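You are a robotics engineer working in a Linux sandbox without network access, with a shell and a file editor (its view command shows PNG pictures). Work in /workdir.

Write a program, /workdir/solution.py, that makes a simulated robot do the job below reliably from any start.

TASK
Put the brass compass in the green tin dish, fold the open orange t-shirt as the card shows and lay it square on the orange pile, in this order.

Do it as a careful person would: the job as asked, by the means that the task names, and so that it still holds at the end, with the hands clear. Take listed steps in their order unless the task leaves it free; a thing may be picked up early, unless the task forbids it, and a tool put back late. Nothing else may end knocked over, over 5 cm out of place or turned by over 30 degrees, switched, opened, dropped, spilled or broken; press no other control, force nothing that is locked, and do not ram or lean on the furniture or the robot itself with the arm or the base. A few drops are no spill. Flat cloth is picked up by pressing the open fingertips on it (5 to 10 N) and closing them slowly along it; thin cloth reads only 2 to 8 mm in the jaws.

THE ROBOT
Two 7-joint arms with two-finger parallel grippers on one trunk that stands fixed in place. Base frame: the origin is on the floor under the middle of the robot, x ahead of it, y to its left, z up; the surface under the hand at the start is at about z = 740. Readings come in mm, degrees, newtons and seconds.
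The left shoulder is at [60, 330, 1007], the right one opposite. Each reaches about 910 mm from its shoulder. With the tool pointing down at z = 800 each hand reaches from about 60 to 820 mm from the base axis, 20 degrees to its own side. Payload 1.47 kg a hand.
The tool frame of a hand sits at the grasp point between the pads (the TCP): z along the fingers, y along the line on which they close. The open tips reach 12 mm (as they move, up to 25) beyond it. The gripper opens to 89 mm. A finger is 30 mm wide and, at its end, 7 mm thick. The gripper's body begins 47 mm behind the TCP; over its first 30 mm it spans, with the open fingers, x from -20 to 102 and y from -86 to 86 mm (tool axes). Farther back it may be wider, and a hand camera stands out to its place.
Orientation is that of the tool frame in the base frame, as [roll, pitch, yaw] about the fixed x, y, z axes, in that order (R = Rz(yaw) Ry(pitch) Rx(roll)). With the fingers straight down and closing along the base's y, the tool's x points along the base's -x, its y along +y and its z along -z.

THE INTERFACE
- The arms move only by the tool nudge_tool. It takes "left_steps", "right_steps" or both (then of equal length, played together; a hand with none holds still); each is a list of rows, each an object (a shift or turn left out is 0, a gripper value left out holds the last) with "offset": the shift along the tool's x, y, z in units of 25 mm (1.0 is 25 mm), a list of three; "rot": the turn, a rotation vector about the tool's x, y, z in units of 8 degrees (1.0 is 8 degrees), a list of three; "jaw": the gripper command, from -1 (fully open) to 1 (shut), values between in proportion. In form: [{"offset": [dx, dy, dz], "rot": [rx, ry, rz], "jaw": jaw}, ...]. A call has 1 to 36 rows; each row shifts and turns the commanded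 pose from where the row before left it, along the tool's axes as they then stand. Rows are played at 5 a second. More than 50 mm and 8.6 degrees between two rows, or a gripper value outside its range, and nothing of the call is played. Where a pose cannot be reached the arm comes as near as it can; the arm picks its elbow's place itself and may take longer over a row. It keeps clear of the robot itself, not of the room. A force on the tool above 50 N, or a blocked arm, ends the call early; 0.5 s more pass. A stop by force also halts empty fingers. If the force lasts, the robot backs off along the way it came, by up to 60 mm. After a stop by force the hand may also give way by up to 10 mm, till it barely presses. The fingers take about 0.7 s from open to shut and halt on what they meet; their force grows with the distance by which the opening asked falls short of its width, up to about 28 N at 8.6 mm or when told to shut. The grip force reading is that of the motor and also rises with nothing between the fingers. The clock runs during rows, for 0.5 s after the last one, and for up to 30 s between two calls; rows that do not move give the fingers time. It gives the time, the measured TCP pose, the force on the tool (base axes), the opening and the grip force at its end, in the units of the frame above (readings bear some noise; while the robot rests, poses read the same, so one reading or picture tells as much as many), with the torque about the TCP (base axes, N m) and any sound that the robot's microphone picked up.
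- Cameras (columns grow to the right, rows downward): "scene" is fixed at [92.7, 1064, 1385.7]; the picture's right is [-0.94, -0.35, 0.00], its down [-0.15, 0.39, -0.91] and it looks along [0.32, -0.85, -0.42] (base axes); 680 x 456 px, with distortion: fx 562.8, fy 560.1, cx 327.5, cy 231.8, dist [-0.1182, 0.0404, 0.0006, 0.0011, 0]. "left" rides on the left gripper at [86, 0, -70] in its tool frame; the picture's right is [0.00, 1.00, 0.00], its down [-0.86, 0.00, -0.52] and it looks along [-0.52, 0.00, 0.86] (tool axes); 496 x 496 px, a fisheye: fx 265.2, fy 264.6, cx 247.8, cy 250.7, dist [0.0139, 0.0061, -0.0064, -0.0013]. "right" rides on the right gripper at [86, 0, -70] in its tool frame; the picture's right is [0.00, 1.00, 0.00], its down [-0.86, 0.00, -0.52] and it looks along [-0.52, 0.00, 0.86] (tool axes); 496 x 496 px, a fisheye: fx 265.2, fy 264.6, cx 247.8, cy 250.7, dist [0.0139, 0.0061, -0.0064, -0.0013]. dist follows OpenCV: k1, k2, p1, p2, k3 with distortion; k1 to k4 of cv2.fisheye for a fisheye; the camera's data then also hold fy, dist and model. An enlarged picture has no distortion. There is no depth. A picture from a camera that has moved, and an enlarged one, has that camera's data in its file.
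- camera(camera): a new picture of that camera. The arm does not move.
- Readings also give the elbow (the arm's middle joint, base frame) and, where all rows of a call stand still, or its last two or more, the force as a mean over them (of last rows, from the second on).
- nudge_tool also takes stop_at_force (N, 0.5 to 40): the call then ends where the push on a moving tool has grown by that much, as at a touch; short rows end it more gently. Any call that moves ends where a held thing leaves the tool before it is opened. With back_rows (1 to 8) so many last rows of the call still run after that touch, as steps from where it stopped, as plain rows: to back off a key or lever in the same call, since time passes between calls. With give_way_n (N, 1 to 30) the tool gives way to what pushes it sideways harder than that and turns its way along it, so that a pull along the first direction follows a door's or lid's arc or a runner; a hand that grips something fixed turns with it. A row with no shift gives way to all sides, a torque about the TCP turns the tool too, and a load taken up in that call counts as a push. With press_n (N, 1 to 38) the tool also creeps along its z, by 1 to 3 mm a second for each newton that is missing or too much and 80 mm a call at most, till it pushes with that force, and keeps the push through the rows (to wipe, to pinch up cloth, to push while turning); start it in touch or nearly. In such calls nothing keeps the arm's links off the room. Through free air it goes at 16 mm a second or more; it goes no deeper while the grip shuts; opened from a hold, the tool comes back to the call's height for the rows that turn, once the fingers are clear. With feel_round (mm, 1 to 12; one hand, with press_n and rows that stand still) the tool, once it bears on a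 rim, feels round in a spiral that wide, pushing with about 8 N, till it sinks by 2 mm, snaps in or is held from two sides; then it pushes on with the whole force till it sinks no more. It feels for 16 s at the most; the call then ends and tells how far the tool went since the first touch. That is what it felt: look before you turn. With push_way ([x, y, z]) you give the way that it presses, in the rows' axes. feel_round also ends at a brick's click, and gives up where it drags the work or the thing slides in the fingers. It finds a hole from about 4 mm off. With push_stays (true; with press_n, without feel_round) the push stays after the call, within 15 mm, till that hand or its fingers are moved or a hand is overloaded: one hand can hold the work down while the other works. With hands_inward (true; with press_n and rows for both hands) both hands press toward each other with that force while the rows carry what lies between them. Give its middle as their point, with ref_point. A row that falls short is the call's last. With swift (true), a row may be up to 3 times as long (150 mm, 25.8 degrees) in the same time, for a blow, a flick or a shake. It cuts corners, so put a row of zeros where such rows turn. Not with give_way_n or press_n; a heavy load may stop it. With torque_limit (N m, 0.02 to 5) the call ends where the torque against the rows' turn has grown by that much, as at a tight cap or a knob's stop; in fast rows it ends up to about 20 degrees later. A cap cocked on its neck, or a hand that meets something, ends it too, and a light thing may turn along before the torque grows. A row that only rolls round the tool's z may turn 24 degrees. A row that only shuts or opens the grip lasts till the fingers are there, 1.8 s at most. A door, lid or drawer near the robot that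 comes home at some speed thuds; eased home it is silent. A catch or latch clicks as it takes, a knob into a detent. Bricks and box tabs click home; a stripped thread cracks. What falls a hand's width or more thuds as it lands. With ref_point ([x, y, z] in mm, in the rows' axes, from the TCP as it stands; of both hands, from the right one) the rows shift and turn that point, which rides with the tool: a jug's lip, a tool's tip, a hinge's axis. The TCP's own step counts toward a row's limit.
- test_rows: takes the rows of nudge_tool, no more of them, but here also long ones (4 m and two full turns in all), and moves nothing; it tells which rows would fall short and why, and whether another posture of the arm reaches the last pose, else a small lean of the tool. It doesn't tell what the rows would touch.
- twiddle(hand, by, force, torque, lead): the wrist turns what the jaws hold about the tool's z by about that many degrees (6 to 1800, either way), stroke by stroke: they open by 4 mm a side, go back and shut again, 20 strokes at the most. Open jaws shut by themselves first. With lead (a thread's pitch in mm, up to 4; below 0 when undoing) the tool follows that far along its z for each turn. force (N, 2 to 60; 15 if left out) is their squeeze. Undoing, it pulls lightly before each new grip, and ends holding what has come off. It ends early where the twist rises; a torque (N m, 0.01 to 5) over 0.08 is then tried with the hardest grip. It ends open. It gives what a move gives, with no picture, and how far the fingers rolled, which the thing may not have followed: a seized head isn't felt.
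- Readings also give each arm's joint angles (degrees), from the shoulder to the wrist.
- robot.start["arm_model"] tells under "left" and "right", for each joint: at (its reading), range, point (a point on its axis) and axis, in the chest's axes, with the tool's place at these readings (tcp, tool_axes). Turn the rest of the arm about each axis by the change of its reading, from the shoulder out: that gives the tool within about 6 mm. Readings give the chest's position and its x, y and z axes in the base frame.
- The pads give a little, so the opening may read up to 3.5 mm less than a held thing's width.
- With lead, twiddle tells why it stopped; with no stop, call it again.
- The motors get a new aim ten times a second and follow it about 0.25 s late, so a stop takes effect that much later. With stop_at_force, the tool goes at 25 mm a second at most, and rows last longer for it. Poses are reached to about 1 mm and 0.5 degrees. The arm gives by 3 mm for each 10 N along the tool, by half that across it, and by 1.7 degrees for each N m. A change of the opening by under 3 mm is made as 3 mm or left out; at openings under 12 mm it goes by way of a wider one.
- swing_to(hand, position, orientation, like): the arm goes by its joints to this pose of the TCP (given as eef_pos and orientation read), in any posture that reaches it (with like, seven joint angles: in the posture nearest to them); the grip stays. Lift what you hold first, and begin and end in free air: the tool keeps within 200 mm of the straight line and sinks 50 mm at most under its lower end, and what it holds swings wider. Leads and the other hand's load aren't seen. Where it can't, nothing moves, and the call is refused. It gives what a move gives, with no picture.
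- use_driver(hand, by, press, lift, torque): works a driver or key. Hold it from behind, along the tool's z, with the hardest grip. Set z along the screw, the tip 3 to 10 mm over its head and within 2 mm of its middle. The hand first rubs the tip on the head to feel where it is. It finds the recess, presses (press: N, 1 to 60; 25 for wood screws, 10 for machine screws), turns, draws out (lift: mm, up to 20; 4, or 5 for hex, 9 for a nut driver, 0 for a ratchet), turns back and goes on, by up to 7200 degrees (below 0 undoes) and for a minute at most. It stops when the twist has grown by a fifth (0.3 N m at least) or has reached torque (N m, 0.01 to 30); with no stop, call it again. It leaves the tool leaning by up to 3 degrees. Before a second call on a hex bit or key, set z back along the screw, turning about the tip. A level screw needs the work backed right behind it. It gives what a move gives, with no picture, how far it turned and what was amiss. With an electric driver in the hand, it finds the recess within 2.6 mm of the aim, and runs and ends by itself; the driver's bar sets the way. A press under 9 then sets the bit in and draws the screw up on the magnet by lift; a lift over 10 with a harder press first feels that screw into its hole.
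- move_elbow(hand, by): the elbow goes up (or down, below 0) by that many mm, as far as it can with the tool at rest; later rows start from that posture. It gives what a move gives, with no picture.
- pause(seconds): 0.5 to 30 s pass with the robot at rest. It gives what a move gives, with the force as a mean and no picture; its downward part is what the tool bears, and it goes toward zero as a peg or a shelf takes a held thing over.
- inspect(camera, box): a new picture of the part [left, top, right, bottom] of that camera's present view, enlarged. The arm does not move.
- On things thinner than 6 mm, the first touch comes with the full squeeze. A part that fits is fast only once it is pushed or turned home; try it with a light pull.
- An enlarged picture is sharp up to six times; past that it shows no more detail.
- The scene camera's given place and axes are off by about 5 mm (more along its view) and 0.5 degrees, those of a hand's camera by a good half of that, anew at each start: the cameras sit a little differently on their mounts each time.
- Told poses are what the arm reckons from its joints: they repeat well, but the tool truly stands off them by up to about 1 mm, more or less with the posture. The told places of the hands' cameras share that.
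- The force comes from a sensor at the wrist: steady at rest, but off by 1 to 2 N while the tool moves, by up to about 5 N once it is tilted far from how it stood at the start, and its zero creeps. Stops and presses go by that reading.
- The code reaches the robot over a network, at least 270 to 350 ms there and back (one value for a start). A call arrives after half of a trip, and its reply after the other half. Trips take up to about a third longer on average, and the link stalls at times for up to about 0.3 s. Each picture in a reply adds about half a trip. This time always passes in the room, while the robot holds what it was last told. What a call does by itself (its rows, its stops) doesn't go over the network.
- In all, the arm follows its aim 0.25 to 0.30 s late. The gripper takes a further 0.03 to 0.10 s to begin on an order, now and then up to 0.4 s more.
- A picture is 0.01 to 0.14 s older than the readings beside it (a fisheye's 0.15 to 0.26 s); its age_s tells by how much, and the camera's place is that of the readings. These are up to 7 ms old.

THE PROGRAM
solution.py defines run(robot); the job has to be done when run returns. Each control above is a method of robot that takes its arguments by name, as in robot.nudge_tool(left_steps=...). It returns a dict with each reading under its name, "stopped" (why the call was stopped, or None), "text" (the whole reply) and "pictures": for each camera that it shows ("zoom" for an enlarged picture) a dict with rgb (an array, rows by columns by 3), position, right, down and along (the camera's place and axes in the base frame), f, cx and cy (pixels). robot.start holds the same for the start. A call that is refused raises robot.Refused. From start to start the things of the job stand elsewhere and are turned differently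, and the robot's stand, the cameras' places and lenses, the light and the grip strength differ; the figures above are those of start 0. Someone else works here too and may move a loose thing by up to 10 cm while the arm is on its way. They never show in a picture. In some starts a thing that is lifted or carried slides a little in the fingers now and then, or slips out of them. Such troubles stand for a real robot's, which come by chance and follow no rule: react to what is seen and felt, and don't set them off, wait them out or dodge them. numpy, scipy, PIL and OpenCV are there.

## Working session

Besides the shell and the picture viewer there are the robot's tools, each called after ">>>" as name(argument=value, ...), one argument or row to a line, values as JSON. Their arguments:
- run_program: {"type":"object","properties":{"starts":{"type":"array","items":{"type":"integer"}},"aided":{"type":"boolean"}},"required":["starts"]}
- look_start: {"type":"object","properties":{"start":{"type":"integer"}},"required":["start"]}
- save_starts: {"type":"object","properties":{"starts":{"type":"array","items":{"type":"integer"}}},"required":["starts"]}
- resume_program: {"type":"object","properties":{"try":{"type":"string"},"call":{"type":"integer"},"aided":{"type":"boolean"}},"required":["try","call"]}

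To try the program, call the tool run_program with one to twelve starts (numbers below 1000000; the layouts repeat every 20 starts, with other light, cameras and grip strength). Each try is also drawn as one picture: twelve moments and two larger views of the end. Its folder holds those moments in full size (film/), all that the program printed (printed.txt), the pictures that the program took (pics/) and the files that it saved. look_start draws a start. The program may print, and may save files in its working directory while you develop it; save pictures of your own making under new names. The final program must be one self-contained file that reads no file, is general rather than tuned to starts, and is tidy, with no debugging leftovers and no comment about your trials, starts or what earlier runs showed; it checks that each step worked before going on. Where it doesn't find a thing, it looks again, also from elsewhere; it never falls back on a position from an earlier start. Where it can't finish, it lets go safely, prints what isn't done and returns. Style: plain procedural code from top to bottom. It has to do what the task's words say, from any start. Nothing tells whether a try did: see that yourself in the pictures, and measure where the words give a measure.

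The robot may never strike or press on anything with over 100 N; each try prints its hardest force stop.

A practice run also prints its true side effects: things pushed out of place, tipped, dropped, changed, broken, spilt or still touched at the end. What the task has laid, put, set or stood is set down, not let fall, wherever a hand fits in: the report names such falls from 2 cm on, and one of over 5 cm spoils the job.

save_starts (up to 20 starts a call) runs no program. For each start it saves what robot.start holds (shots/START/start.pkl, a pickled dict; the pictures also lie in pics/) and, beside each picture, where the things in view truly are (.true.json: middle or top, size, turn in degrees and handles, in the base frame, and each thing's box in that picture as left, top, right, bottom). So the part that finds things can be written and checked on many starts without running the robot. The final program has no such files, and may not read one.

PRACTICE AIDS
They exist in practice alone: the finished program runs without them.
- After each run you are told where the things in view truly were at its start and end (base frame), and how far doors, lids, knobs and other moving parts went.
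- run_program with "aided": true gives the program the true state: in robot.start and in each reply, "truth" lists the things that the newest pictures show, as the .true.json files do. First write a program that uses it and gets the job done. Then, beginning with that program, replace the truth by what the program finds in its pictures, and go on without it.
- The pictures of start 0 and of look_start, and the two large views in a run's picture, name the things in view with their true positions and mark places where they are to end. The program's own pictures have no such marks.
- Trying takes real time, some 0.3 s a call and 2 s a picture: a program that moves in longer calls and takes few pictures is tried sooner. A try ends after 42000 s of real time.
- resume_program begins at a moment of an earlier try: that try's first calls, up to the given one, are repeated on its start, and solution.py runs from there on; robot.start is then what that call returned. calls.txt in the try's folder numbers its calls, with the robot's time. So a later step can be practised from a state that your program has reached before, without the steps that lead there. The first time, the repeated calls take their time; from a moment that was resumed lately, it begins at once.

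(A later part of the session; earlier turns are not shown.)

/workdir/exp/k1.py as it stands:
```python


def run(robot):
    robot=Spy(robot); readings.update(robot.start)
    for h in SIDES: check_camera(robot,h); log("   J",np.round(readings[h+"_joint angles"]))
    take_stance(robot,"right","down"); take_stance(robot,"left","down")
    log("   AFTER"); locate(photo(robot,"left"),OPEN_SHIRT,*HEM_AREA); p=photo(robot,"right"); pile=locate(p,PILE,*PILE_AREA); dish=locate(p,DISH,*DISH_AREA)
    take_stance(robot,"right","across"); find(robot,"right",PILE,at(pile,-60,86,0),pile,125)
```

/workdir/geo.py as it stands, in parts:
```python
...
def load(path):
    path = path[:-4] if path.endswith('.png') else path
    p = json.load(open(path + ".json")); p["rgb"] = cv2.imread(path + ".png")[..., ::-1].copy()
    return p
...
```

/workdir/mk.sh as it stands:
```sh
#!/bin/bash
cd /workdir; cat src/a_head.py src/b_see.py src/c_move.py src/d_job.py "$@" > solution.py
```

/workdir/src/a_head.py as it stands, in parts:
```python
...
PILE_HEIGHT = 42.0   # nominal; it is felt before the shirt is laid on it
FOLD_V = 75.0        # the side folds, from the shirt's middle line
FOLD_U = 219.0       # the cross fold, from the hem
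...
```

View /workdir/view/a.jpg

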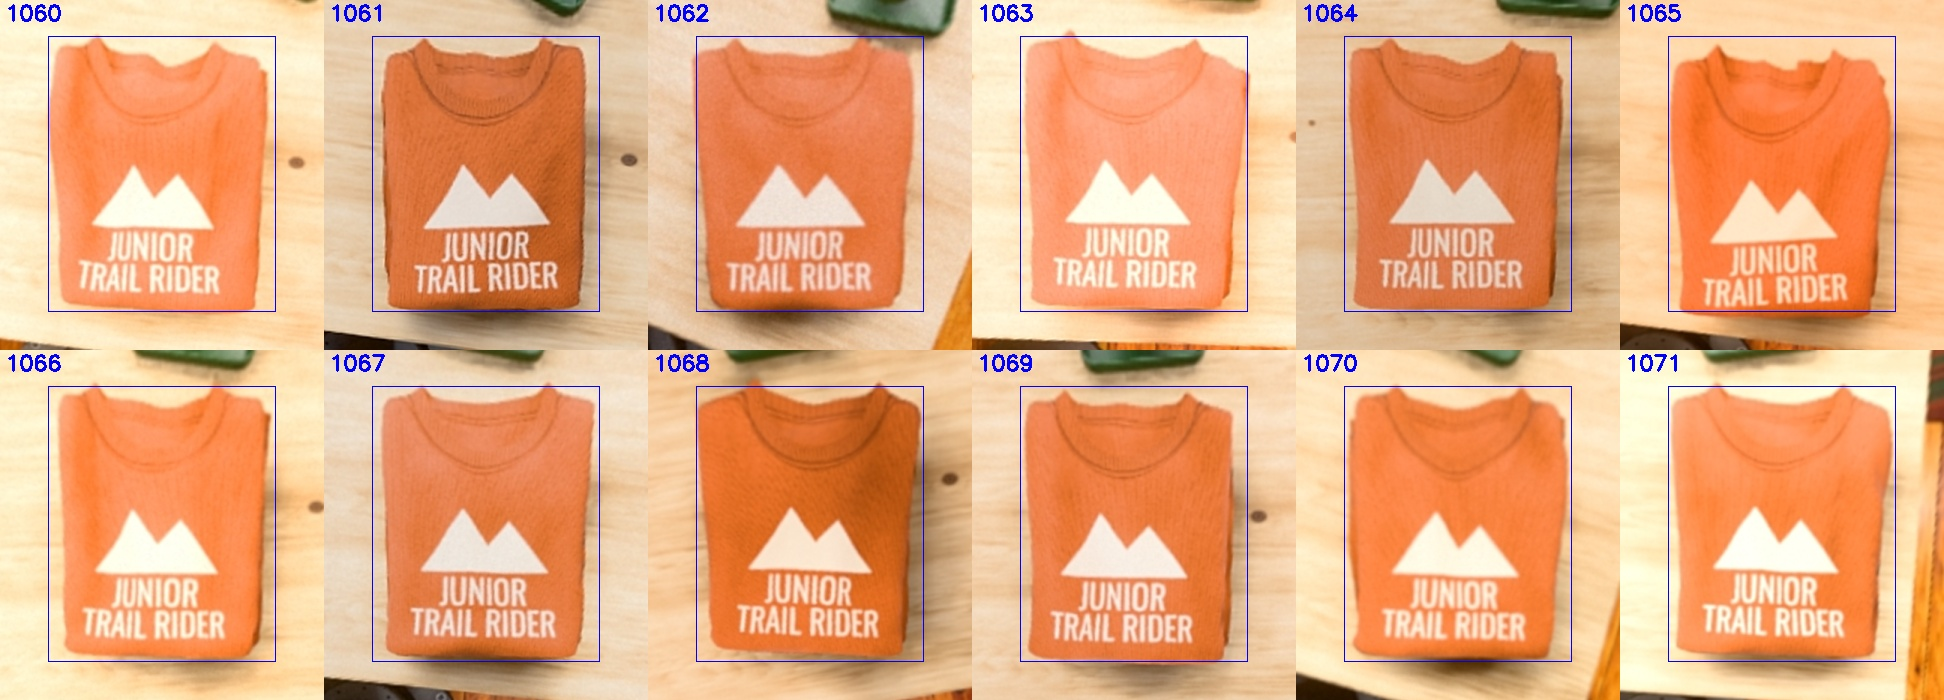

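```bash
cd /workdir && echo "V77 tops:" $(grep -h "SHOT 0" runs/028_*/log.txt | awk '{print $4}'); echo "V75/73 tops:"; for d in runs/040_* runs/041_start30[5-8]; do echo -n "$(grep -h VARIANT $d/log.txt | cut -c9-):$(grep -h 'SHOT 0' $d/log.txt | awk '{print $4}') "; done; echo; python t23.py 28 | grep -E "^ +0" | cut -c1-100; python - <<'E'
import json
for t in json.load(open('/workdir/shots/0/pics/000_scene.true.json'))['things']:
    if 'folded' in t['name']: print(t)
E
```

```text
V77 tops: 812.0 815.0 814.0 815.0 813.0 814.0 816.0 811.0 817.0 816.0 815.0 815.0
V75/73 tops:
V 73:815.0 V 75:817.0 V 73:826.0 V 75:818.0 V 73:815.0 V 75:821.0 V 73:822.0 V 75:815.0 V 75:818.0 V 75:818.0 V 73:816.0 V 75:815.0 5:819.0 6:818.0 7:823.0 8:815.0 
    0 med   84  100 max   92  109 | W  184 Wmax  202 Wfold  171| far  101 near  119 | top 812.0
    0 med   97   92 max  106  106 | W  188 Wmax  212 Wfold  178| far  102 near  114 | top 815.0
    0 med   92   89 max   99   98 | W  180 Wmax  198 Wfold  167| far   94 near  118 | top 814.0
    0 med   93   86 max  100   97 | W  179 Wmax  198 Wfold  167| far   99 near  117 | top 815.0
    0 med   96   90 max  108   98 | W  185 Wmax  206 Wfold  170| far  100 near  113 | top 813.0
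    0 med   92   81 max   96   87 | W  173 Wmax  184 Wfold  168| far   96 near  121 | top 814.0
    0 med   85   92 max   86   95 | W  177 Wmax  181 Wfold  172| far   96 near  122 | top 816.0
    0 med  105   82 max  120   84 | W  186 Wmax  204 Wfold  176| far  104 near  114 | top 811.0
    0 med   90   91 max   94   97 | W  182 Wmax  190 Wfold  172| far   96 near  118 | top 817.0
    0 med   93   87 max   99   94 | W  180 Wmax  193 Wfold  167| far  100 near  123 | top 816.0
    0 med   88   80 max   95   88 | W  168 Wmax  183 Wfold  164| far  104 near  108 | top 815.0
    0 med   92   84 max  100   86 | W  177 Wmax  187 Wfold  168| far  110 near  105 | top 815.0
{'name': 'folded orange t-shirt', 'centre': [415.0, -123.0, 771.0], 'size': [189.0, 229.0, 21.0], 'yaw': -83.0, 'tilt': 0, 'foot_top_z': [761.0, 782.0], 'box': [328, 228, 424, 270]}
{'name': 'folded orange t-shirt', 'centre': [427.0, -115.0, 750.0], 'size': [189.0, 229.0, 21.0], 'yaw': -86.0, 'tilt': 0, 'foot_top_z': [738.0, 762.0], 'box': [325, 242, 419, 279]}
```

```bash
cd /workdir && sed -i 's/^FOLD_V = 75.0 /FOLD_V = 76.0 /' src/a_head.py && grep -n "^FOLD_V" src/a_head.py && ./mk.sh src/dev.py exp/k1.py && python -m py_compile solution.py
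```

```text
23:FOLD_V = 76.0        # the side folds, from the shirt's middle line
```

>>> run_program(
  starts=[553,477,469,525,543],
  aided=true,
)

```text
start 553: the program ran to its end; ended at 39 s after 15 calls; force stops 0; side effects: none; picture: runs/051_start553/film.png
truly, at the start (base frame, mm): brass compass middle [422.0, -116.0, 791.0], turned -86.0 degrees; compass dish top [644.0, -216.0, 744.0], turned -84.0 degrees; orange t-shirt middle [521.0, 266.0, 742.0], its own corners (two of the hem, then the upper outer ends) [[271.0, 403.0, 742.0], [311.0, 72.0, 742.0], [666.0, 29.0, 743.0], [604.0, 531.0, 743.0]], the middle of its top edge [722.0, 291.0, 742.0], 100% lying open; green tin dish middle [644.0, -216.0, 750.0], turned -84.0 degrees; folding card middle [826.0, -103.0, 873.0], turned -89.0 degrees; folded orange t-shirt middle [425.0, -122.0, 771.0], turned -110.0 degrees; folded orange t-shirt middle [434.0, -119.0, 750.0], turned -113.0 degrees
truly, at the end (base frame, mm): brass compass middle [422.0, -116.0, 791.0], turned -86.0 degrees; compass dish top [644.0, -216.0, 744.0], turned -84.0 degrees; orange t-shirt middle [521.0, 266.0, 742.0], its own corners (two of the hem, then the upper outer ends) [[271.0, 403.0, 742.0], [311.0, 72.0, 742.0], [666.0, 29.0, 743.0], [604.0, 531.0, 743.0]], the middle of its top edge [722.0, 291.0, 742.0], 100% lying open; folded orange t-shirt middle [425.0, -122.0, 771.0], turned -110.0 degrees; folded orange t-shirt middle [434.0, -119.0, 750.0], turned -113.0 degrees; green tin dish middle [644.0, -216.0, 750.0], turned -84.0 degrees

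start 477: the program ran to its end; ended at 41 s after 15 calls; force stops 0; side effects: none; picture: runs/051_start477/film.png
truly, at the start (base frame, mm): brass compass middle [338.0, -149.0, 791.0], turned -63.0 degrees; compass dish top [570.0, -192.0, 744.0], turned -78.0 degrees; orange t-shirt middle [471.0, 266.0, 742.0], its own corners (two of the hem, then the upper outer ends) [[221.0, 403.0, 742.0], [261.0, 72.0, 742.0], [616.0, 29.0, 743.0], [554.0, 530.0, 743.0]], the middle of its top edge [672.0, 291.0, 742.0], 100% lying open; green tin dish middle [570.0, -192.0, 750.0], turned -78.0 degrees; folding card middle [784.0, -101.0, 873.0], turned -92.0 degrees; folded orange t-shirt middle [343.0, -154.0, 771.0], turned -87.0 degrees; folded orange t-shirt middle [354.0, -148.0, 750.0], turned -89.0 degrees
truly, at the end (base frame, mm): brass compass middle [338.0, -149.0, 791.0], turned -63.0 degrees; compass dish top [570.0, -192.0, 744.0], turned -78.0 degrees; orange t-shirt middle [471.0, 266.0, 742.0], its own corners (two of the hem, then the upper outer ends) [[221.0, 403.0, 742.0], [261.0, 72.0, 742.0], [616.0, 29.0, 743.0], [554.0, 530.0, 743.0]], the middle of its top edge [672.0, 291.0, 742.0], 100% lying open; folded orange t-shirt middle [343.0, -154.0, 771.0], turned -87.0 degrees; folded orange t-shirt middle [354.0, -148.0, 750.0], turned -89.0 degrees; green tin dish middle [570.0, -192.0, 750.0], turned -78.0 degrees

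start 469: the program ran to its end; ended at 40 s after 15 calls; force stops 0; side effects: none; picture: runs/051_start469/film.png
truly, at the start (base frame, mm): brass compass middle [380.0, -172.0, 791.0], turned -67.0 degrees; compass dish top [598.0, -186.0, 744.0], turned -85.0 degrees; orange t-shirt middle [471.0, 216.0, 742.0], its own corners (two of the hem, then the upper outer ends) [[221.0, 353.0, 742.0], [262.0, 22.0, 742.0], [616.0, -21.0, 743.0], [554.0, 480.0, 743.0]], the middle of its top edge [672.0, 241.0, 742.0], 100% lying open; green tin dish middle [598.0, -186.0, 750.0], turned -85.0 degrees; folding card middle [779.0, -138.0, 873.0], turned -91.0 degrees; folded orange t-shirt middle [385.0, -177.0, 771.0], turned -91.0 degrees; folded orange t-shirt middle [395.0, -175.0, 750.0], turned -93.0 degrees
truly, at the end (base frame, mm): brass compass middle [380.0, -172.0, 791.0], turned -67.0 degrees; compass dish top [598.0, -186.0, 744.0], turned -85.0 degrees; orange t-shirt middle [471.0, 216.0, 742.0], its own corners (two of the hem, then the upper outer ends) [[221.0, 353.0, 742.0], [262.0, 22.0, 742.0], [616.0, -21.0, 743.0], [554.0, 480.0, 743.0]], the middle of its top edge [672.0, 241.0, 742.0], 100% lying open; folded orange t-shirt middle [385.0, -177.0, 771.0], turned -91.0 degrees; folded orange t-shirt middle [395.0, -175.0, 750.0], turned -93.0 degrees; green tin dish middle [598.0, -186.0, 750.0], turned -85.0 degrees

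start 525: the program ran to its end; ended at 40 s after 15 calls; force stops 0; side effects: none; picture: runs/051_start525/film.png
truly, at the start (base frame, mm): brass compass middle [394.0, -259.0, 791.0], turned -59.0 degrees; compass dish top [669.0, -198.0, 744.0], turned -97.0 degrees; orange t-shirt middle [521.0, 166.0, 742.0], its own corners (two of the hem, then the upper outer ends) [[271.0, 303.0, 742.0], [312.0, -28.0, 742.0], [666.0, -71.0, 743.0], [604.0, 431.0, 743.0]], the middle of its top edge [722.0, 191.0, 742.0], 100% lying open; folded orange t-shirt middle [399.0, -263.0, 771.0], turned -83.0 degrees; folded orange t-shirt middle [411.0, -254.0, 750.0], turned -86.0 degrees; green tin dish middle [669.0, -198.0, 750.0], turned -97.0 degrees
truly, at the end (base frame, mm): brass compass middle [394.0, -259.0, 791.0], turned -59.0 degrees; compass dish top [669.0, -198.0, 744.0], turned -97.0 degrees; orange t-shirt middle [521.0, 166.0, 742.0], its own corners (two of the hem, then the upper outer ends) [[271.0, 303.0, 742.0], [312.0, -28.0, 742.0], [666.0, -71.0, 743.0], [604.0, 431.0, 743.0]], the middle of its top edge [722.0, 191.0, 742.0], 100% lying open; folded orange t-shirt middle [399.0, -263.0, 771.0], turned -83.0 degrees; folded orange t-shirt middle [411.0, -254.0, 750.0], turned -86.0 degrees

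start 543: the program ran to its end; ended at 39 s after 15 calls; force stops 0; side effects: none; picture: runs/051_start543/film.png
truly, at the start (base frame, mm): brass compass middle [445.0, -240.0, 791.0], turned -65.0 degrees; compass dish top [684.0, -304.0, 744.0], turned -92.0 degrees; orange t-shirt middle [553.0, 149.0, 742.0], its own corners (two of the hem, then the upper outer ends) [[304.0, 287.0, 742.0], [343.0, -43.0, 742.0], [696.0, -88.0, 743.0], [637.0, 413.0, 743.0]], the middle of its top edge [754.0, 173.0, 742.0], 100% lying open; folded orange t-shirt middle [450.0, -244.0, 771.0], turned -88.0 degrees; folded orange t-shirt middle [460.0, -240.0, 750.0], turned -91.0 degrees; green tin dish middle [684.0, -304.0, 750.0], turned -92.0 degrees
truly, at the end (base frame, mm): brass compass middle [445.0, -240.0, 791.0], turned -65.0 degrees; compass dish top [684.0, -304.0, 744.0], turned -92.0 degrees; orange t-shirt middle [553.0, 149.0, 742.0], its own corners (two of the hem, then the upper outer ends) [[304.0, 287.0, 742.0], [343.0, -43.0, 742.0], [696.0, -88.0, 743.0], [637.0, 413.0, 743.0]], the middle of its top edge [754.0, 173.0, 742.0], 100% lying open; folded orange t-shirt middle [450.0, -244.0, 771.0], turned -88.0 degrees; folded orange t-shirt middle [460.0, -240.0, 750.0], turned -91.0 degrees; green tin dish middle [684.0, -304.0, 750.0], turned -92.0 degrees
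```

```bash
cd /workdir && grep -cE "None|REFUSED" runs/051_*/log.txt | tr '\n' ' '; ./mk.sh && python -m py_compile solution.py && cp solution.py old/solution_052.py && rm -rf old/src_052 && cp -r src old/src_052 && grep -cE "DEV|log\(|truth" solution.py
```

```text
runs/051_start469/log.txt:0 runs/051_start477/log.txt:0 runs/051_start525/log.txt:0 runs/051_start543/log.txt:0 runs/051_start553/log.txt:0 0
```

>>> run_program(
  starts=[1072,1073,1074,1075,1076,1077,1078,1079,1080,1081,1082,1083],
)

```text
start 1072: the program ran to its end; ended at 187 s after 84 calls; force stops 0; side effects: none; picture: runs/052_start1072/film.png
truly, at the start (base frame, mm): brass compass middle [363.0, -168.0, 791.0], turned -82.0 degrees; compass dish top [604.0, -73.0, 744.0], turned -71.0 degrees; orange t-shirt middle [471.0, 266.0, 742.0], its own corners (two of the hem, then the upper outer ends) [[221.0, 403.0, 742.0], [261.0, 72.0, 742.0], [616.0, 29.0, 743.0], [554.0, 530.0, 743.0]], the middle of its top edge [672.0, 291.0, 742.0], 100% lying open; folded orange t-shirt middle [366.0, -174.0, 771.0], turned -106.0 degrees; folded orange t-shirt middle [376.0, -173.0, 750.0], turned -108.0 degrees; green tin dish middle [604.0, -73.0, 750.0], turned -71.0 degrees; folding card middle [794.0, -1.0, 873.0], turned -87.0 degrees
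truly, at the end (base frame, mm): brass compass middle [602.0, -72.0, 753.0], turned -62.0 degrees; compass dish top [604.0, -73.0, 744.0], turned -71.0 degrees; orange t-shirt middle [360.0, -169.0, 795.0], its own corners (two of the hem, then the upper outer ends) [[466.0, -176.0, 791.0], [455.0, -225.0, 794.0], [408.0, -150.0, 790.0], [390.0, -198.0, 793.0]], the middle of its top edge [466.0, -196.0, 791.0], 26% lying open; folded orange t-shirt middle [366.0, -174.0, 771.0], turned -106.0 degrees; folded orange t-shirt middle [376.0, -173.0, 750.0], turned -108.0 degrees; green tin dish middle [604.0, -73.0, 750.0], turned -71.0 degrees
Done: the compass is in the dish and the folded t-shirt lies on the pile.

start 1073: the program ran to its end; ended at 196 s after 90 calls; force stops 0; side effects: none; picture: runs/052_start1073/film.png
truly, at the start (base frame, mm): brass compass middle [422.0, -116.0, 791.0], turned -87.0 degrees; compass dish top [644.0, -216.0, 744.0], turned -84.0 degrees; orange t-shirt middle [521.0, 266.0, 742.0], its own corners (two of the hem, then the upper outer ends) [[271.0, 403.0, 742.0], [312.0, 72.0, 742.0], [666.0, 29.0, 743.0], [604.0, 530.0, 743.0]], the middle of its top edge [722.0, 290.0, 742.0], 100% lying open; folded orange t-shirt middle [424.0, -122.0, 771.0], turned -110.0 degrees; folded orange t-shirt middle [434.0, -119.0, 750.0], turned -113.0 degrees; green tin dish middle [644.0, -216.0, 750.0], turned -84.0 degrees
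truly, at the end (base frame, mm): brass compass middle [646.0, -218.0, 753.0], turned -80.0 degrees; compass dish top [644.0, -216.0, 744.0], turned -84.0 degrees; orange t-shirt middle [427.0, -119.0, 793.0], its own corners (two of the hem, then the upper outer ends) [[552.0, -96.0, 787.0], [507.0, -199.0, 792.0], [486.0, -102.0, 789.0], [471.0, -169.0, 794.0]], the middle of its top edge [522.0, -161.0, 788.0], 29% lying open; folded orange t-shirt middle [424.0, -122.0, 771.0], turned -110.0 degrees; folded orange t-shirt middle [434.0, -119.0, 750.0], turned -113.0 degrees; green tin dish middle [644.0, -216.0, 750.0], turned -84.0 degrees
Done: the compass is in the dish and the folded t-shirt lies on the pile.

start 1074: the program ran to its end; ended at 203 s after 90 calls; force stops 0; side effects: none; picture: runs/052_start1074/film.png
truly, at the start (base frame, mm): brass compass middle [344.0, -270.0, 791.0], turned -66.0 degrees; compass dish top [600.0, -254.0, 744.0], turned -98.0 degrees; orange t-shirt middle [471.0, 166.0, 742.0], its own corners (two of the hem, then the upper outer ends) [[221.0, 303.0, 742.0], [262.0, -28.0, 742.0], [616.0, -71.0, 743.0], [554.0, 430.0, 743.0]], the middle of its top edge [672.0, 191.0, 742.0], 100% lying open; folded orange t-shirt middle [349.0, -275.0, 771.0], turned -89.0 degrees; folded orange t-shirt middle [359.0, -272.0, 750.0], turned -92.0 degrees; green tin dish middle [600.0, -254.0, 750.0], turned -98.0 degrees; folding card middle [793.0, -130.0, 873.0], turned -91.0 degrees
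truly, at the end (base frame, mm): brass compass middle [599.0, -256.0, 753.0], turned -72.0 degrees; compass dish top [600.0, -254.0, 744.0], turned -98.0 degrees; orange t-shirt middle [339.0, -269.0, 794.0], its own corners (two of the hem, then the upper outer ends) [[448.0, -246.0, 791.0], [448.0, -305.0, 790.0], [389.0, -273.0, 799.0], [380.0, -231.0, 790.0]], the middle of its top edge [444.0, -266.0, 789.0], 25% lying open; folded orange t-shirt middle [349.0, -275.0, 771.0], turned -89.0 degrees; folded orange t-shirt middle [359.0, -272.0, 750.0], turned -92.0 degrees; green tin dish middle [600.0, -254.0, 750.0], turned -98.0 degrees; folding card middle [793.0, -130.0, 873.0], turned -91.0 degrees
Done: the compass is in the dish and the folded t-shirt lies on the pile.

start 1075: the program ran to its end; ended at 193 s after 90 calls; force stops 0; side effects: none; picture: runs/052_start1075/film.png
truly, at the start (base frame, mm): brass compass middle [350.0, -144.0, 791.0], turned -60.0 degrees; compass dish top [571.0, -126.0, 744.0], turned -91.0 degrees; orange t-shirt middle [471.0, 266.0, 742.0], its own corners (two of the hem, then the upper outer ends) [[221.0, 403.0, 742.0], [262.0, 72.0, 742.0], [616.0, 29.0, 743.0], [554.0, 530.0, 743.0]], the middle of its top edge [672.0, 290.0, 742.0], 100% lying open; folded orange t-shirt middle [356.0, -149.0, 771.0], turned -84.0 degrees; folded orange t-shirt middle [367.0, -140.0, 750.0], turned -86.0 degrees; green tin dish middle [571.0, -126.0, 750.0], turned -91.0 degrees; folding card middle [785.0, -31.0, 873.0], turned -87.0 degrees
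truly, at the end (base frame, mm): brass compass middle [569.0, -127.0, 753.0], turned -62.0 degrees; compass dish top [571.0, -126.0, 744.0], turned -91.0 degrees; orange t-shirt middle [353.0, -146.0, 794.0], its own corners (two of the hem, then the upper outer ends) [[457.0, -107.0, 789.0], [461.0, -165.0, 792.0], [395.0, -90.0, 793.0], [399.0, -174.0, 794.0]], the middle of its top edge [457.0, -136.0, 792.0], 26% lying open; folded orange t-shirt middle [356.0, -149.0, 771.0], turned -84.0 degrees; folded orange t-shirt middle [367.0, -140.0, 750.0], turned -86.0 degrees; green tin dish middle [571.0, -126.0, 750.0], turned -91.0 degrees
Done: the compass is in the dish and the folded t-shirt lies on the pile.

start 1076: the program ran to its end; ended at 196 s after 90 calls; force stops 0; side effects: none; picture: runs/052_start1076/film.png
truly, at the start (base frame, mm): brass compass middle [388.0, -222.0, 791.0], turned -63.0 degrees; compass dish top [609.0, -144.0, 744.0], turned -98.0 degrees; orange t-shirt middle [471.0, 216.0, 742.0], its own corners (two of the hem, then the upper outer ends) [[221.0, 353.0, 742.0], [262.0, 22.0, 742.0], [616.0, -21.0, 743.0], [554.0, 480.0, 743.0]], the middle of its top edge [672.0, 240.0, 742.0], 100% lying open; folded orange t-shirt middle [393.0, -226.0, 771.0], turned -87.0 degrees; folded orange t-shirt middle [404.0, -221.0, 750.0], turned -90.0 degrees; green tin dish middle [609.0, -144.0, 750.0], turned -98.0 degrees
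truly, at the end (base frame, mm): brass compass middle [611.0, -142.0, 753.0], turned -72.0 degrees; compass dish top [609.0, -144.0, 744.0], turned -98.0 degrees; orange t-shirt middle [385.0, -227.0, 794.0], its own corners (two of the hem, then the upper outer ends) [[492.0, -189.0, 791.0], [495.0, -259.0, 796.0], [419.0, -228.0, 798.0], [413.0, -226.0, 799.0]], the middle of its top edge [491.0, -228.0, 789.0], 27% lying open; folded orange t-shirt middle [393.0, -226.0, 771.0], turned -87.0 degrees; folded orange t-shirt middle [404.0, -221.0, 750.0], turned -90.0 degrees; green tin dish middle [609.0, -144.0, 750.0], turned -98.0 degrees
Done: the compass is in the dish and the folded t-shirt lies on the pile.

start 1077: the program ran to its end; ended at 189 s after 84 calls; force stops 0; side effects: none; picture: runs/052_start1077/film.png
truly, at the start (base frame, mm): brass compass middle [338.0, -149.0, 791.0], turned -63.0 degrees; compass dish top [570.0, -192.0, 744.0], turned -78.0 degrees; orange t-shirt middle [471.0, 266.0, 742.0], its own corners (two of the hem, then the upper outer ends) [[221.0, 403.0, 742.0], [261.0, 72.0, 742.0], [616.0, 29.0, 743.0], [554.0, 530.0, 743.0]], the middle of its top edge [672.0, 291.0, 742.0], 100% lying open; folded orange t-shirt middle [343.0, -154.0, 771.0], turned -87.0 degrees; folded orange t-shirt middle [354.0, -148.0, 750.0], turned -89.0 degrees; green tin dish middle [570.0, -192.0, 750.0], turned -78.0 degrees; folding card middle [784.0, -101.0, 873.0], turned -92.0 degrees
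truly, at the end (base frame, mm): brass compass middle [569.0, -194.0, 753.0], turned -51.0 degrees; compass dish top [570.0, -192.0, 744.0], turned -78.0 degrees; orange t-shirt middle [334.0, -152.0, 795.0], its own corners (two of the hem, then the upper outer ends) [[441.0, -137.0, 795.0], [443.0, -173.0, 790.0], [374.0, -171.0, 797.0], [371.0, -136.0, 797.0]], the middle of its top edge [442.0, -138.0, 798.0], 25% lying open; folded orange t-shirt middle [343.0, -154.0, 771.0], turned -87.0 degrees; folded orange t-shirt middle [354.0, -148.0, 750.0], turned -89.0 degrees; green tin dish middle [570.0, -192.0, 750.0], turned -78.0 degrees; folding card middle [784.0, -101.0, 873.0], turned -92.0 degrees
Done: the compass is in the dish and the folded t-shirt lies on the pile.

start 1078: the program ran to its end; ended at 192 s after 84 calls; force stops 0; side effects: none; picture: runs/052_start1078/film.png
truly, at the start (base frame, mm): brass compass middle [426.0, -194.0, 791.0], turned -72.0 degrees; compass dish top [647.0, -200.0, 744.0], turned -102.0 degrees; orange t-shirt middle [521.0, 166.0, 742.0], its own corners (two of the hem, then the upper outer ends) [[271.0, 303.0, 742.0], [312.0, -28.0, 742.0], [666.0, -71.0, 743.0], [604.0, 431.0, 743.0]], the middle of its top edge [722.0, 191.0, 742.0], 100% lying open; folded orange t-shirt middle [431.0, -200.0, 771.0], turned -96.0 degrees; folded orange t-shirt middle [441.0, -202.0, 750.0], turned -99.0 degrees; green tin dish middle [647.0, -200.0, 750.0], turned -102.0 degrees; folding card middle [842.0, -181.0, 873.0], turned -88.0 degrees
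truly, at the end (base frame, mm): brass compass middle [645.0, -199.0, 753.0], turned -84.0 degrees; compass dish top [647.0, -200.0, 744.0], turned -102.0 degrees; orange t-shirt middle [423.0, -198.0, 795.0], its own corners (two of the hem, then the upper outer ends) [[533.0, -187.0, 791.0], [526.0, -236.0, 791.0], [458.0, -232.0, 800.0], [467.0, -182.0, 794.0]], the middle of its top edge [531.0, -210.0, 790.0], 26% lying open; folded orange t-shirt middle [431.0, -200.0, 771.0], turned -96.0 degrees; folded orange t-shirt middle [441.0, -202.0, 750.0], turned -99.0 degrees; green tin dish middle [647.0, -200.0, 750.0], turned -102.0 degrees
Done: the compass is in the dish and the folded t-shirt lies on the pile.

start 1079: the program ran to its end; ended at 198 s after 90 calls; force stops 0; side effects: none; picture: runs/052_start1079/film.png
truly, at the start (base frame, mm): brass compass middle [378.0, -155.0, 791.0], turned -56.0 degrees; compass dish top [594.0, -264.0, 744.0], turned -96.0 degrees; orange t-shirt middle [471.0, 216.0, 742.0], its own corners (two of the hem, then the upper outer ends) [[221.0, 353.0, 742.0], [262.0, 22.0, 742.0], [616.0, -21.0, 743.0], [554.0, 480.0, 743.0]], the middle of its top edge [672.0, 241.0, 742.0], 100% lying open; folded orange t-shirt middle [383.0, -159.0, 771.0], turned -80.0 degrees; folded orange t-shirt middle [394.0, -147.0, 750.0], turned -82.0 degrees; green tin dish middle [594.0, -264.0, 750.0], turned -96.0 degrees; folding card middle [787.0, -142.0, 873.0], turned -88.0 degrees
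truly, at the end (base frame, mm): brass compass middle [593.0, -264.0, 753.0], turned -62.0 degrees; compass dish top [594.0, -264.0, 744.0], turned -96.0 degrees; orange t-shirt middle [373.0, -158.0, 794.0], its own corners (two of the hem, then the upper outer ends) [[474.0, -115.0, 790.0], [471.0, -155.0, 796.0], [416.0, -101.0, 791.0], [414.0, -186.0, 795.0]], the middle of its top edge [481.0, -139.0, 793.0], 26% lying open; folded orange t-shirt middle [383.0, -159.0, 771.0], turned -80.0 degrees; folded orange t-shirt middle [394.0, -147.0, 750.0], turned -82.0 degrees; green tin dish middle [594.0, -264.0, 750.0], turned -96.0 degrees; folding card middle [787.0, -142.0, 873.0], turned -88.0 degrees
Done: the compass is in the dish and the folded t-shirt lies on the pile.

start 1080: the program ran to its end; ended at 191 s after 84 calls; force stops 0; side effects: none; picture: runs/052_start1080/film.png
truly, at the start (base frame, mm): brass compass middle [410.0, -119.0, 791.0], turned -60.0 degrees; compass dish top [671.0, -208.0, 744.0], turned -109.0 degrees; orange t-shirt middle [503.0, 269.0, 742.0], its own corners (two of the hem, then the upper outer ends) [[253.0, 406.0, 742.0], [293.0, 76.0, 742.0], [647.0, 32.0, 743.0], [587.0, 533.0, 743.0]], the middle of its top edge [704.0, 293.0, 742.0], 100% lying open; folded orange t-shirt middle [415.0, -124.0, 771.0], turned -84.0 degrees; folded orange t-shirt middle [427.0, -115.0, 750.0], turned -86.0 degrees; green tin dish middle [671.0, -208.0, 750.0], turned -109.0 degrees
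truly, at the end (base frame, mm): brass compass middle [671.0, -206.0, 753.0], turned -79.0 degrees; compass dish top [671.0, -208.0, 744.0], turned -109.0 degrees; orange t-shirt middle [404.0, -123.0, 794.0], its own corners (two of the hem, then the upper outer ends) [[510.0, -92.0, 792.0], [517.0, -141.0, 791.0], [442.0, -73.0, 790.0], [440.0, -144.0, 794.0]], the middle of its top edge [508.0, -106.0, 792.0], 26% lying open; folded orange t-shirt middle [415.0, -124.0, 771.0], turned -84.0 degrees; folded orange t-shirt middle [427.0, -115.0, 750.0], turned -86.0 degrees; green tin dish middle [671.0, -208.0, 750.0], turned -109.0 degrees
Done: the compass is in the dish and the folded t-shirt lies on the pile.

start 1081: the program ran to its end; ended at 192 s after 84 calls; force stops 0; side effects: none; picture: runs/052_start1081/film.png
truly, at the start (base frame, mm): brass compass middle [354.0, -209.0, 791.0], turned -58.0 degrees; compass dish top [596.0, -239.0, 744.0], turned -113.0 degrees; orange t-shirt middle [471.0, 166.0, 742.0], its own corners (two of the hem, then the upper outer ends) [[221.0, 303.0, 742.0], [262.0, -28.0, 742.0], [616.0, -71.0, 743.0], [554.0, 430.0, 743.0]], the middle of its top edge [672.0, 191.0, 742.0], 100% lying open; folded orange t-shirt middle [359.0, -213.0, 771.0], turned -82.0 degrees; folded orange t-shirt middle [371.0, -202.0, 750.0], turned -84.0 degrees; green tin dish middle [596.0, -239.0, 750.0], turned -113.0 degrees; folding card middle [785.0, -140.0, 873.0], turned -92.0 degrees
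truly, at the end (base frame, mm): brass compass middle [594.0, -236.0, 753.0], turned -80.0 degrees; compass dish top [596.0, -239.0, 744.0], turned -113.0 degrees; orange t-shirt middle [351.0, -209.0, 794.0], its own corners (two of the hem, then the upper outer ends) [[452.0, -170.0, 791.0], [467.0, -227.0, 790.0], [395.0, -205.0, 794.0], [371.0, -188.0, 804.0]], the middle of its top edge [457.0, -194.0, 792.0], 25% lying open; folded orange t-shirt middle [359.0, -213.0, 771.0], turned -82.0 degrees; folded orange t-shirt middle [371.0, -202.0, 750.0], turned -84.0 degrees; green tin dish middle [596.0, -239.0, 750.0], turned -113.0 degrees; folding card middle [785.0, -140.0, 873.0], turned -92.0 degrees
Done: the compass is in the dish and the folded t-shirt lies on the pile.

start 1082: the program ran to its end; ended at 201 s after 90 calls; force stops 0; side effects: none; picture: runs/052_start1082/film.png
truly, at the start (base frame, mm): brass compass middle [425.0, -266.0, 791.0], turned -44.0 degrees; compass dish top [649.0, -274.0, 744.0], turned -80.0 degrees; orange t-shirt middle [512.0, 180.0, 742.0], its own corners (two of the hem, then the upper outer ends) [[262.0, 317.0, 742.0], [303.0, -14.0, 742.0], [657.0, -56.0, 743.0], [595.0, 444.0, 743.0]], the middle of its top edge [713.0, 205.0, 742.0], 100% lying open; folded orange t-shirt middle [431.0, -269.0, 771.0], turned -68.0 degrees; folded orange t-shirt middle [439.0, -261.0, 750.0], turned -70.0 degrees; green tin dish middle [649.0, -274.0, 750.0], turned -80.0 degrees
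truly, at the end (base frame, mm): brass compass middle [649.0, -274.0, 753.0], turned -33.0 degrees; compass dish top [649.0, -274.0, 744.0], turned -80.0 degrees; orange t-shirt middle [422.0, -268.0, 793.0], its own corners (two of the hem, then the upper outer ends) [[511.0, -200.0, 790.0], [531.0, -257.0, 793.0], [454.0, -207.0, 792.0], [493.0, -278.0, 795.0]], the middle of its top edge [521.0, -232.0, 788.0], 27% lying open; folded orange t-shirt middle [431.0, -268.0, 771.0], turned -68.0 degrees; folded orange t-shirt middle [439.0, -261.0, 750.0], turned -70.0 degrees; green tin dish middle [649.0, -274.0, 750.0], turned -80.0 degrees
Done: the compass is in the dish and the folded t-shirt lies on the pile.

start 1083: the program ran to its end; ended at 195 s after 90 calls; force stops 0; side effects: none; picture: runs/052_start1083/film.png
truly, at the start (base frame, mm): brass compass middle [445.0, -240.0, 791.0], turned -65.0 degrees; compass dish top [684.0, -304.0, 744.0], turned -92.0 degrees; orange t-shirt middle [553.0, 149.0, 742.0], its own corners (two of the hem, then the upper outer ends) [[304.0, 287.0, 742.0], [343.0, -43.0, 742.0], [696.0, -88.0, 743.0], [637.0, 413.0, 743.0]], the middle of its top edge [754.0, 173.0, 742.0], 100% lying open; folded orange t-shirt middle [450.0, -244.0, 771.0], turned -88.0 degrees; folded orange t-shirt middle [460.0, -240.0, 750.0], turned -91.0 degrees; green tin dish middle [684.0, -304.0, 750.0], turned -92.0 degrees
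truly, at the end (base frame, mm): brass compass middle [682.0, -304.0, 753.0], turned -66.0 degrees; compass dish top [684.0, -304.0, 744.0], turned -92.0 degrees; orange t-shirt middle [438.0, -240.0, 794.0], its own corners (two of the hem, then the upper outer ends) [[547.0, -212.0, 791.0], [543.0, -269.0, 791.0], [484.0, -247.0, 800.0], [480.0, -216.0, 792.0]], the middle of its top edge [545.0, -233.0, 789.0], 27% lying open; folded orange t-shirt middle [450.0, -244.0, 771.0], turned -88.0 degrees; folded orange t-shirt middle [460.0, -240.0, 750.0], turned -91.0 degrees; green tin dish middle [684.0, -304.0, 750.0], turned -92.0 degrees
Done: the compass is in the dish and the folded t-shirt lies on the pile.
```

```bash
cd /workdir; python fin2.py 52
```

```text
start | median edge L R far near | max L R far near | W L (median) W L (max) | bare pile max L R far near
1072   87   84  102  112 |   90   89  113  116 |  170  214  180  228 |   92   90  106  112 | side out 6 edge off 6 
1073   95   96  106  111 |  103  102  116  112 |  190  217  205  227 |   89   96  106  114 | side out 8 edge off 8 pat
1074   88   83   98  118 |   94   88  108  118 |  172  216  182  226 |   94   92  108  111 | side out 5 edge off 7 pat
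1075   86   88  105  110 |   90   97  115  112 |  174  216  188  226 |   90   92  106  114 | side out 9 edge off 4 pat
1076   91   90  103  113 |   92   93  117  114 |  180  216  186  230 |   92   90  107  114 | side out 4 edge off 2 pat
1077   84   84  100  114 |   90   90  110  114 |  168  214  180  224 |   90  100  106  112 | side out 6 edge off 4 
1078   85   82  102  114 |   90   90  116  116 |  168  216  180  232 |   91   90  106  113 | side out 7 edge off 5 
1079   89   86  100  116 |   90   90  114  116 |  175  216  180  230 |   92   89  106  112 | side out 4 edge off 5 pat
1080   88   83   98  118 |   94   91  108  120 |  170  216  185  228 |   90   92  107  112 | side out 8 edge off 6 
1081   87   80  102  113 |   94   84  112  114 |  168  215  177  226 |   92   89  108  110 | side out 6 edge off 11 
1082   92   89  102  124 |   98   93  117  128 |  181  226  191  245 |   96   91  108  115 | side out 6 edge off 14 pat
1083   93   83   96  118 |   96   88  108  122 |  176  215  185  230 |   95   89  104  116 | side out 6 edge off 7 pat
mean   89   86  101  115 |   94   91  113  117 |  174  216  185  229 |   92   91  107  113 |
```

View /workdir/view/a.jpg

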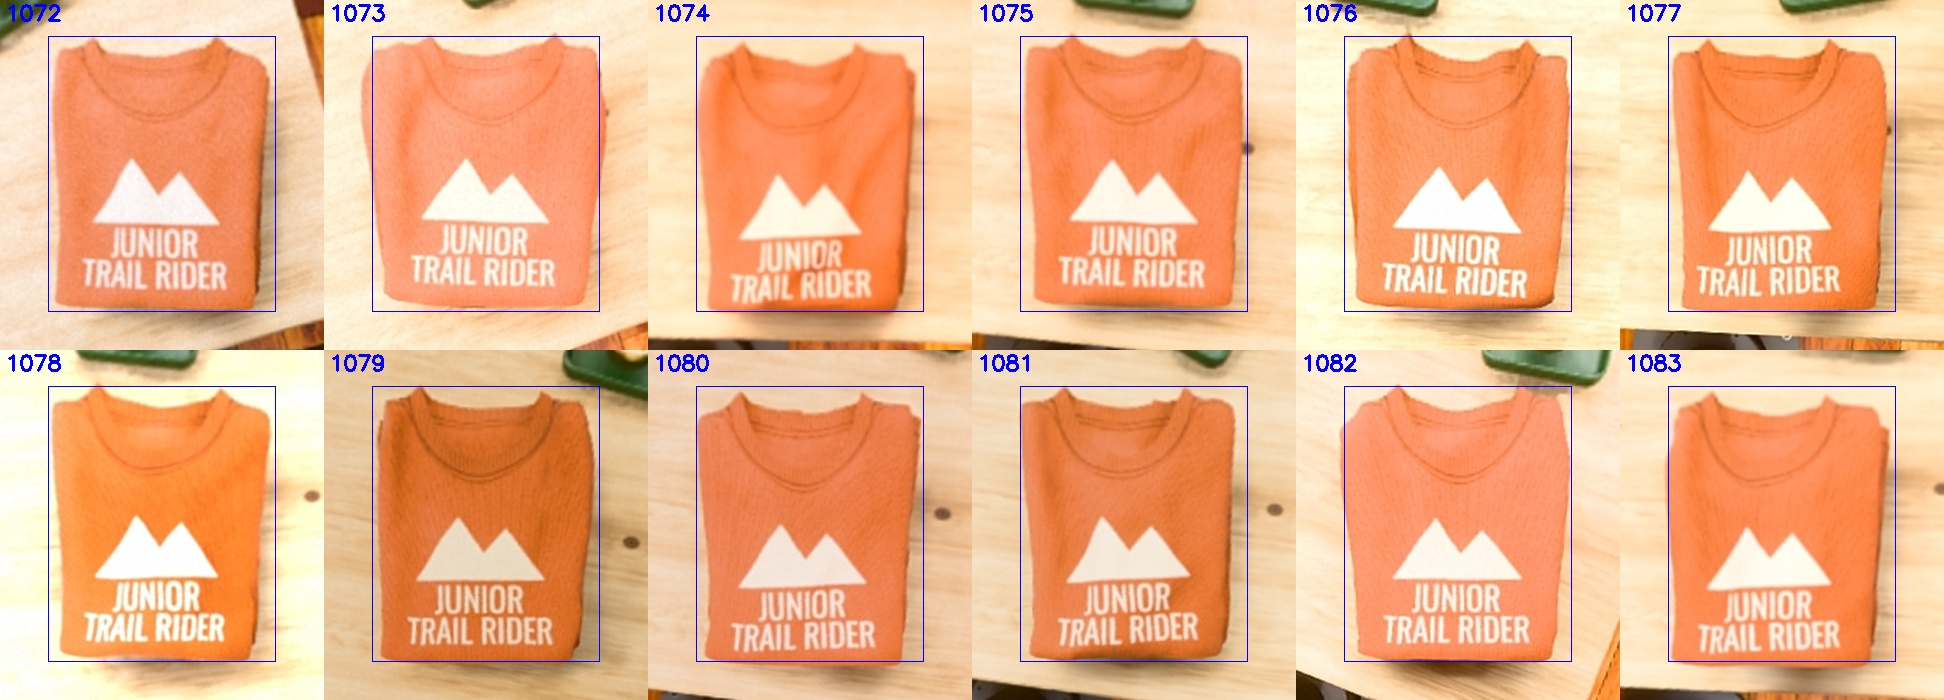

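```bash
cd /workdir && cmp solution.py old/solution_052.py && echo same && wc solution.py && python -m pyflakes solution.py 2>&1 | head; grep -n -i -E "open\(|pickle|imwrite|\.save\(|truth|debug|start [0-9]|trial|earlier run" solution.py | head -20; python fin2.py 52
```

```text
same
  823  5043 38266 solution.py
python3.13: No module named pyflakes
start | median edge L R far near | max L R far near | W L (median) W L (max) | bare pile max L R far near
1072   87   84  102  112 |   90   89  113  116 |  170  214  180  228 |   92   90  106  112 | side out 6 edge off 6 
1073   95   96  106  111 |  103  102  116  112 |  190  217  205  227 |   89   96  106  114 | side out 8 edge off 8 pat
1074   88   83   98  118 |   94   88  108  118 |  172  216  182  226 |   94   92  108  111 | side out 5 edge off 7 pat
1075   86   88  105  110 |   90   97  115  112 |  174  216  188  226 |   90   92  106  114 | side out 9 edge off 4 pat
1076   91   90  103  113 |   92   93  117  114 |  180  216  186  230 |   92   90  107  114 | side out 4 edge off 2 pat
1077   84   84  100  114 |   90   90  110  114 |  168  214  180  224 |   90  100  106  112 | side out 6 edge off 4 
1078   85   82  102  114 |   90   90  116  116 |  168  216  180  232 |   91   90  106  113 | side out 7 edge off 5 
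1079   89   86  100  116 |   90   90  114  116 |  175  216  180  230 |   92   89  106  112 | side out 4 edge off 5 pat
1080   88   83   98  118 |   94   91  108  120 |  170  216  185  228 |   90   92  107  112 | side out 8 edge off 6 
1081   87   80  102  113 |   94   84  112  114 |  168  215  177  226 |   92   89  108  110 | side out 6 edge off 11 
1082   92   89  102  124 |   98   93  117  128 |  181  226  191  245 |   96   91  108  115 | side out 6 edge off 14 pat
1083   93   83   96  118 |   96   88  108  122 |  176  215  185  230 |   95   89  104  116 | side out 6 edge off 7 pat
mean   89   86  101  115 |   94   91  113  117 |  174  216  185  229 |   92   91  107  113 |
```

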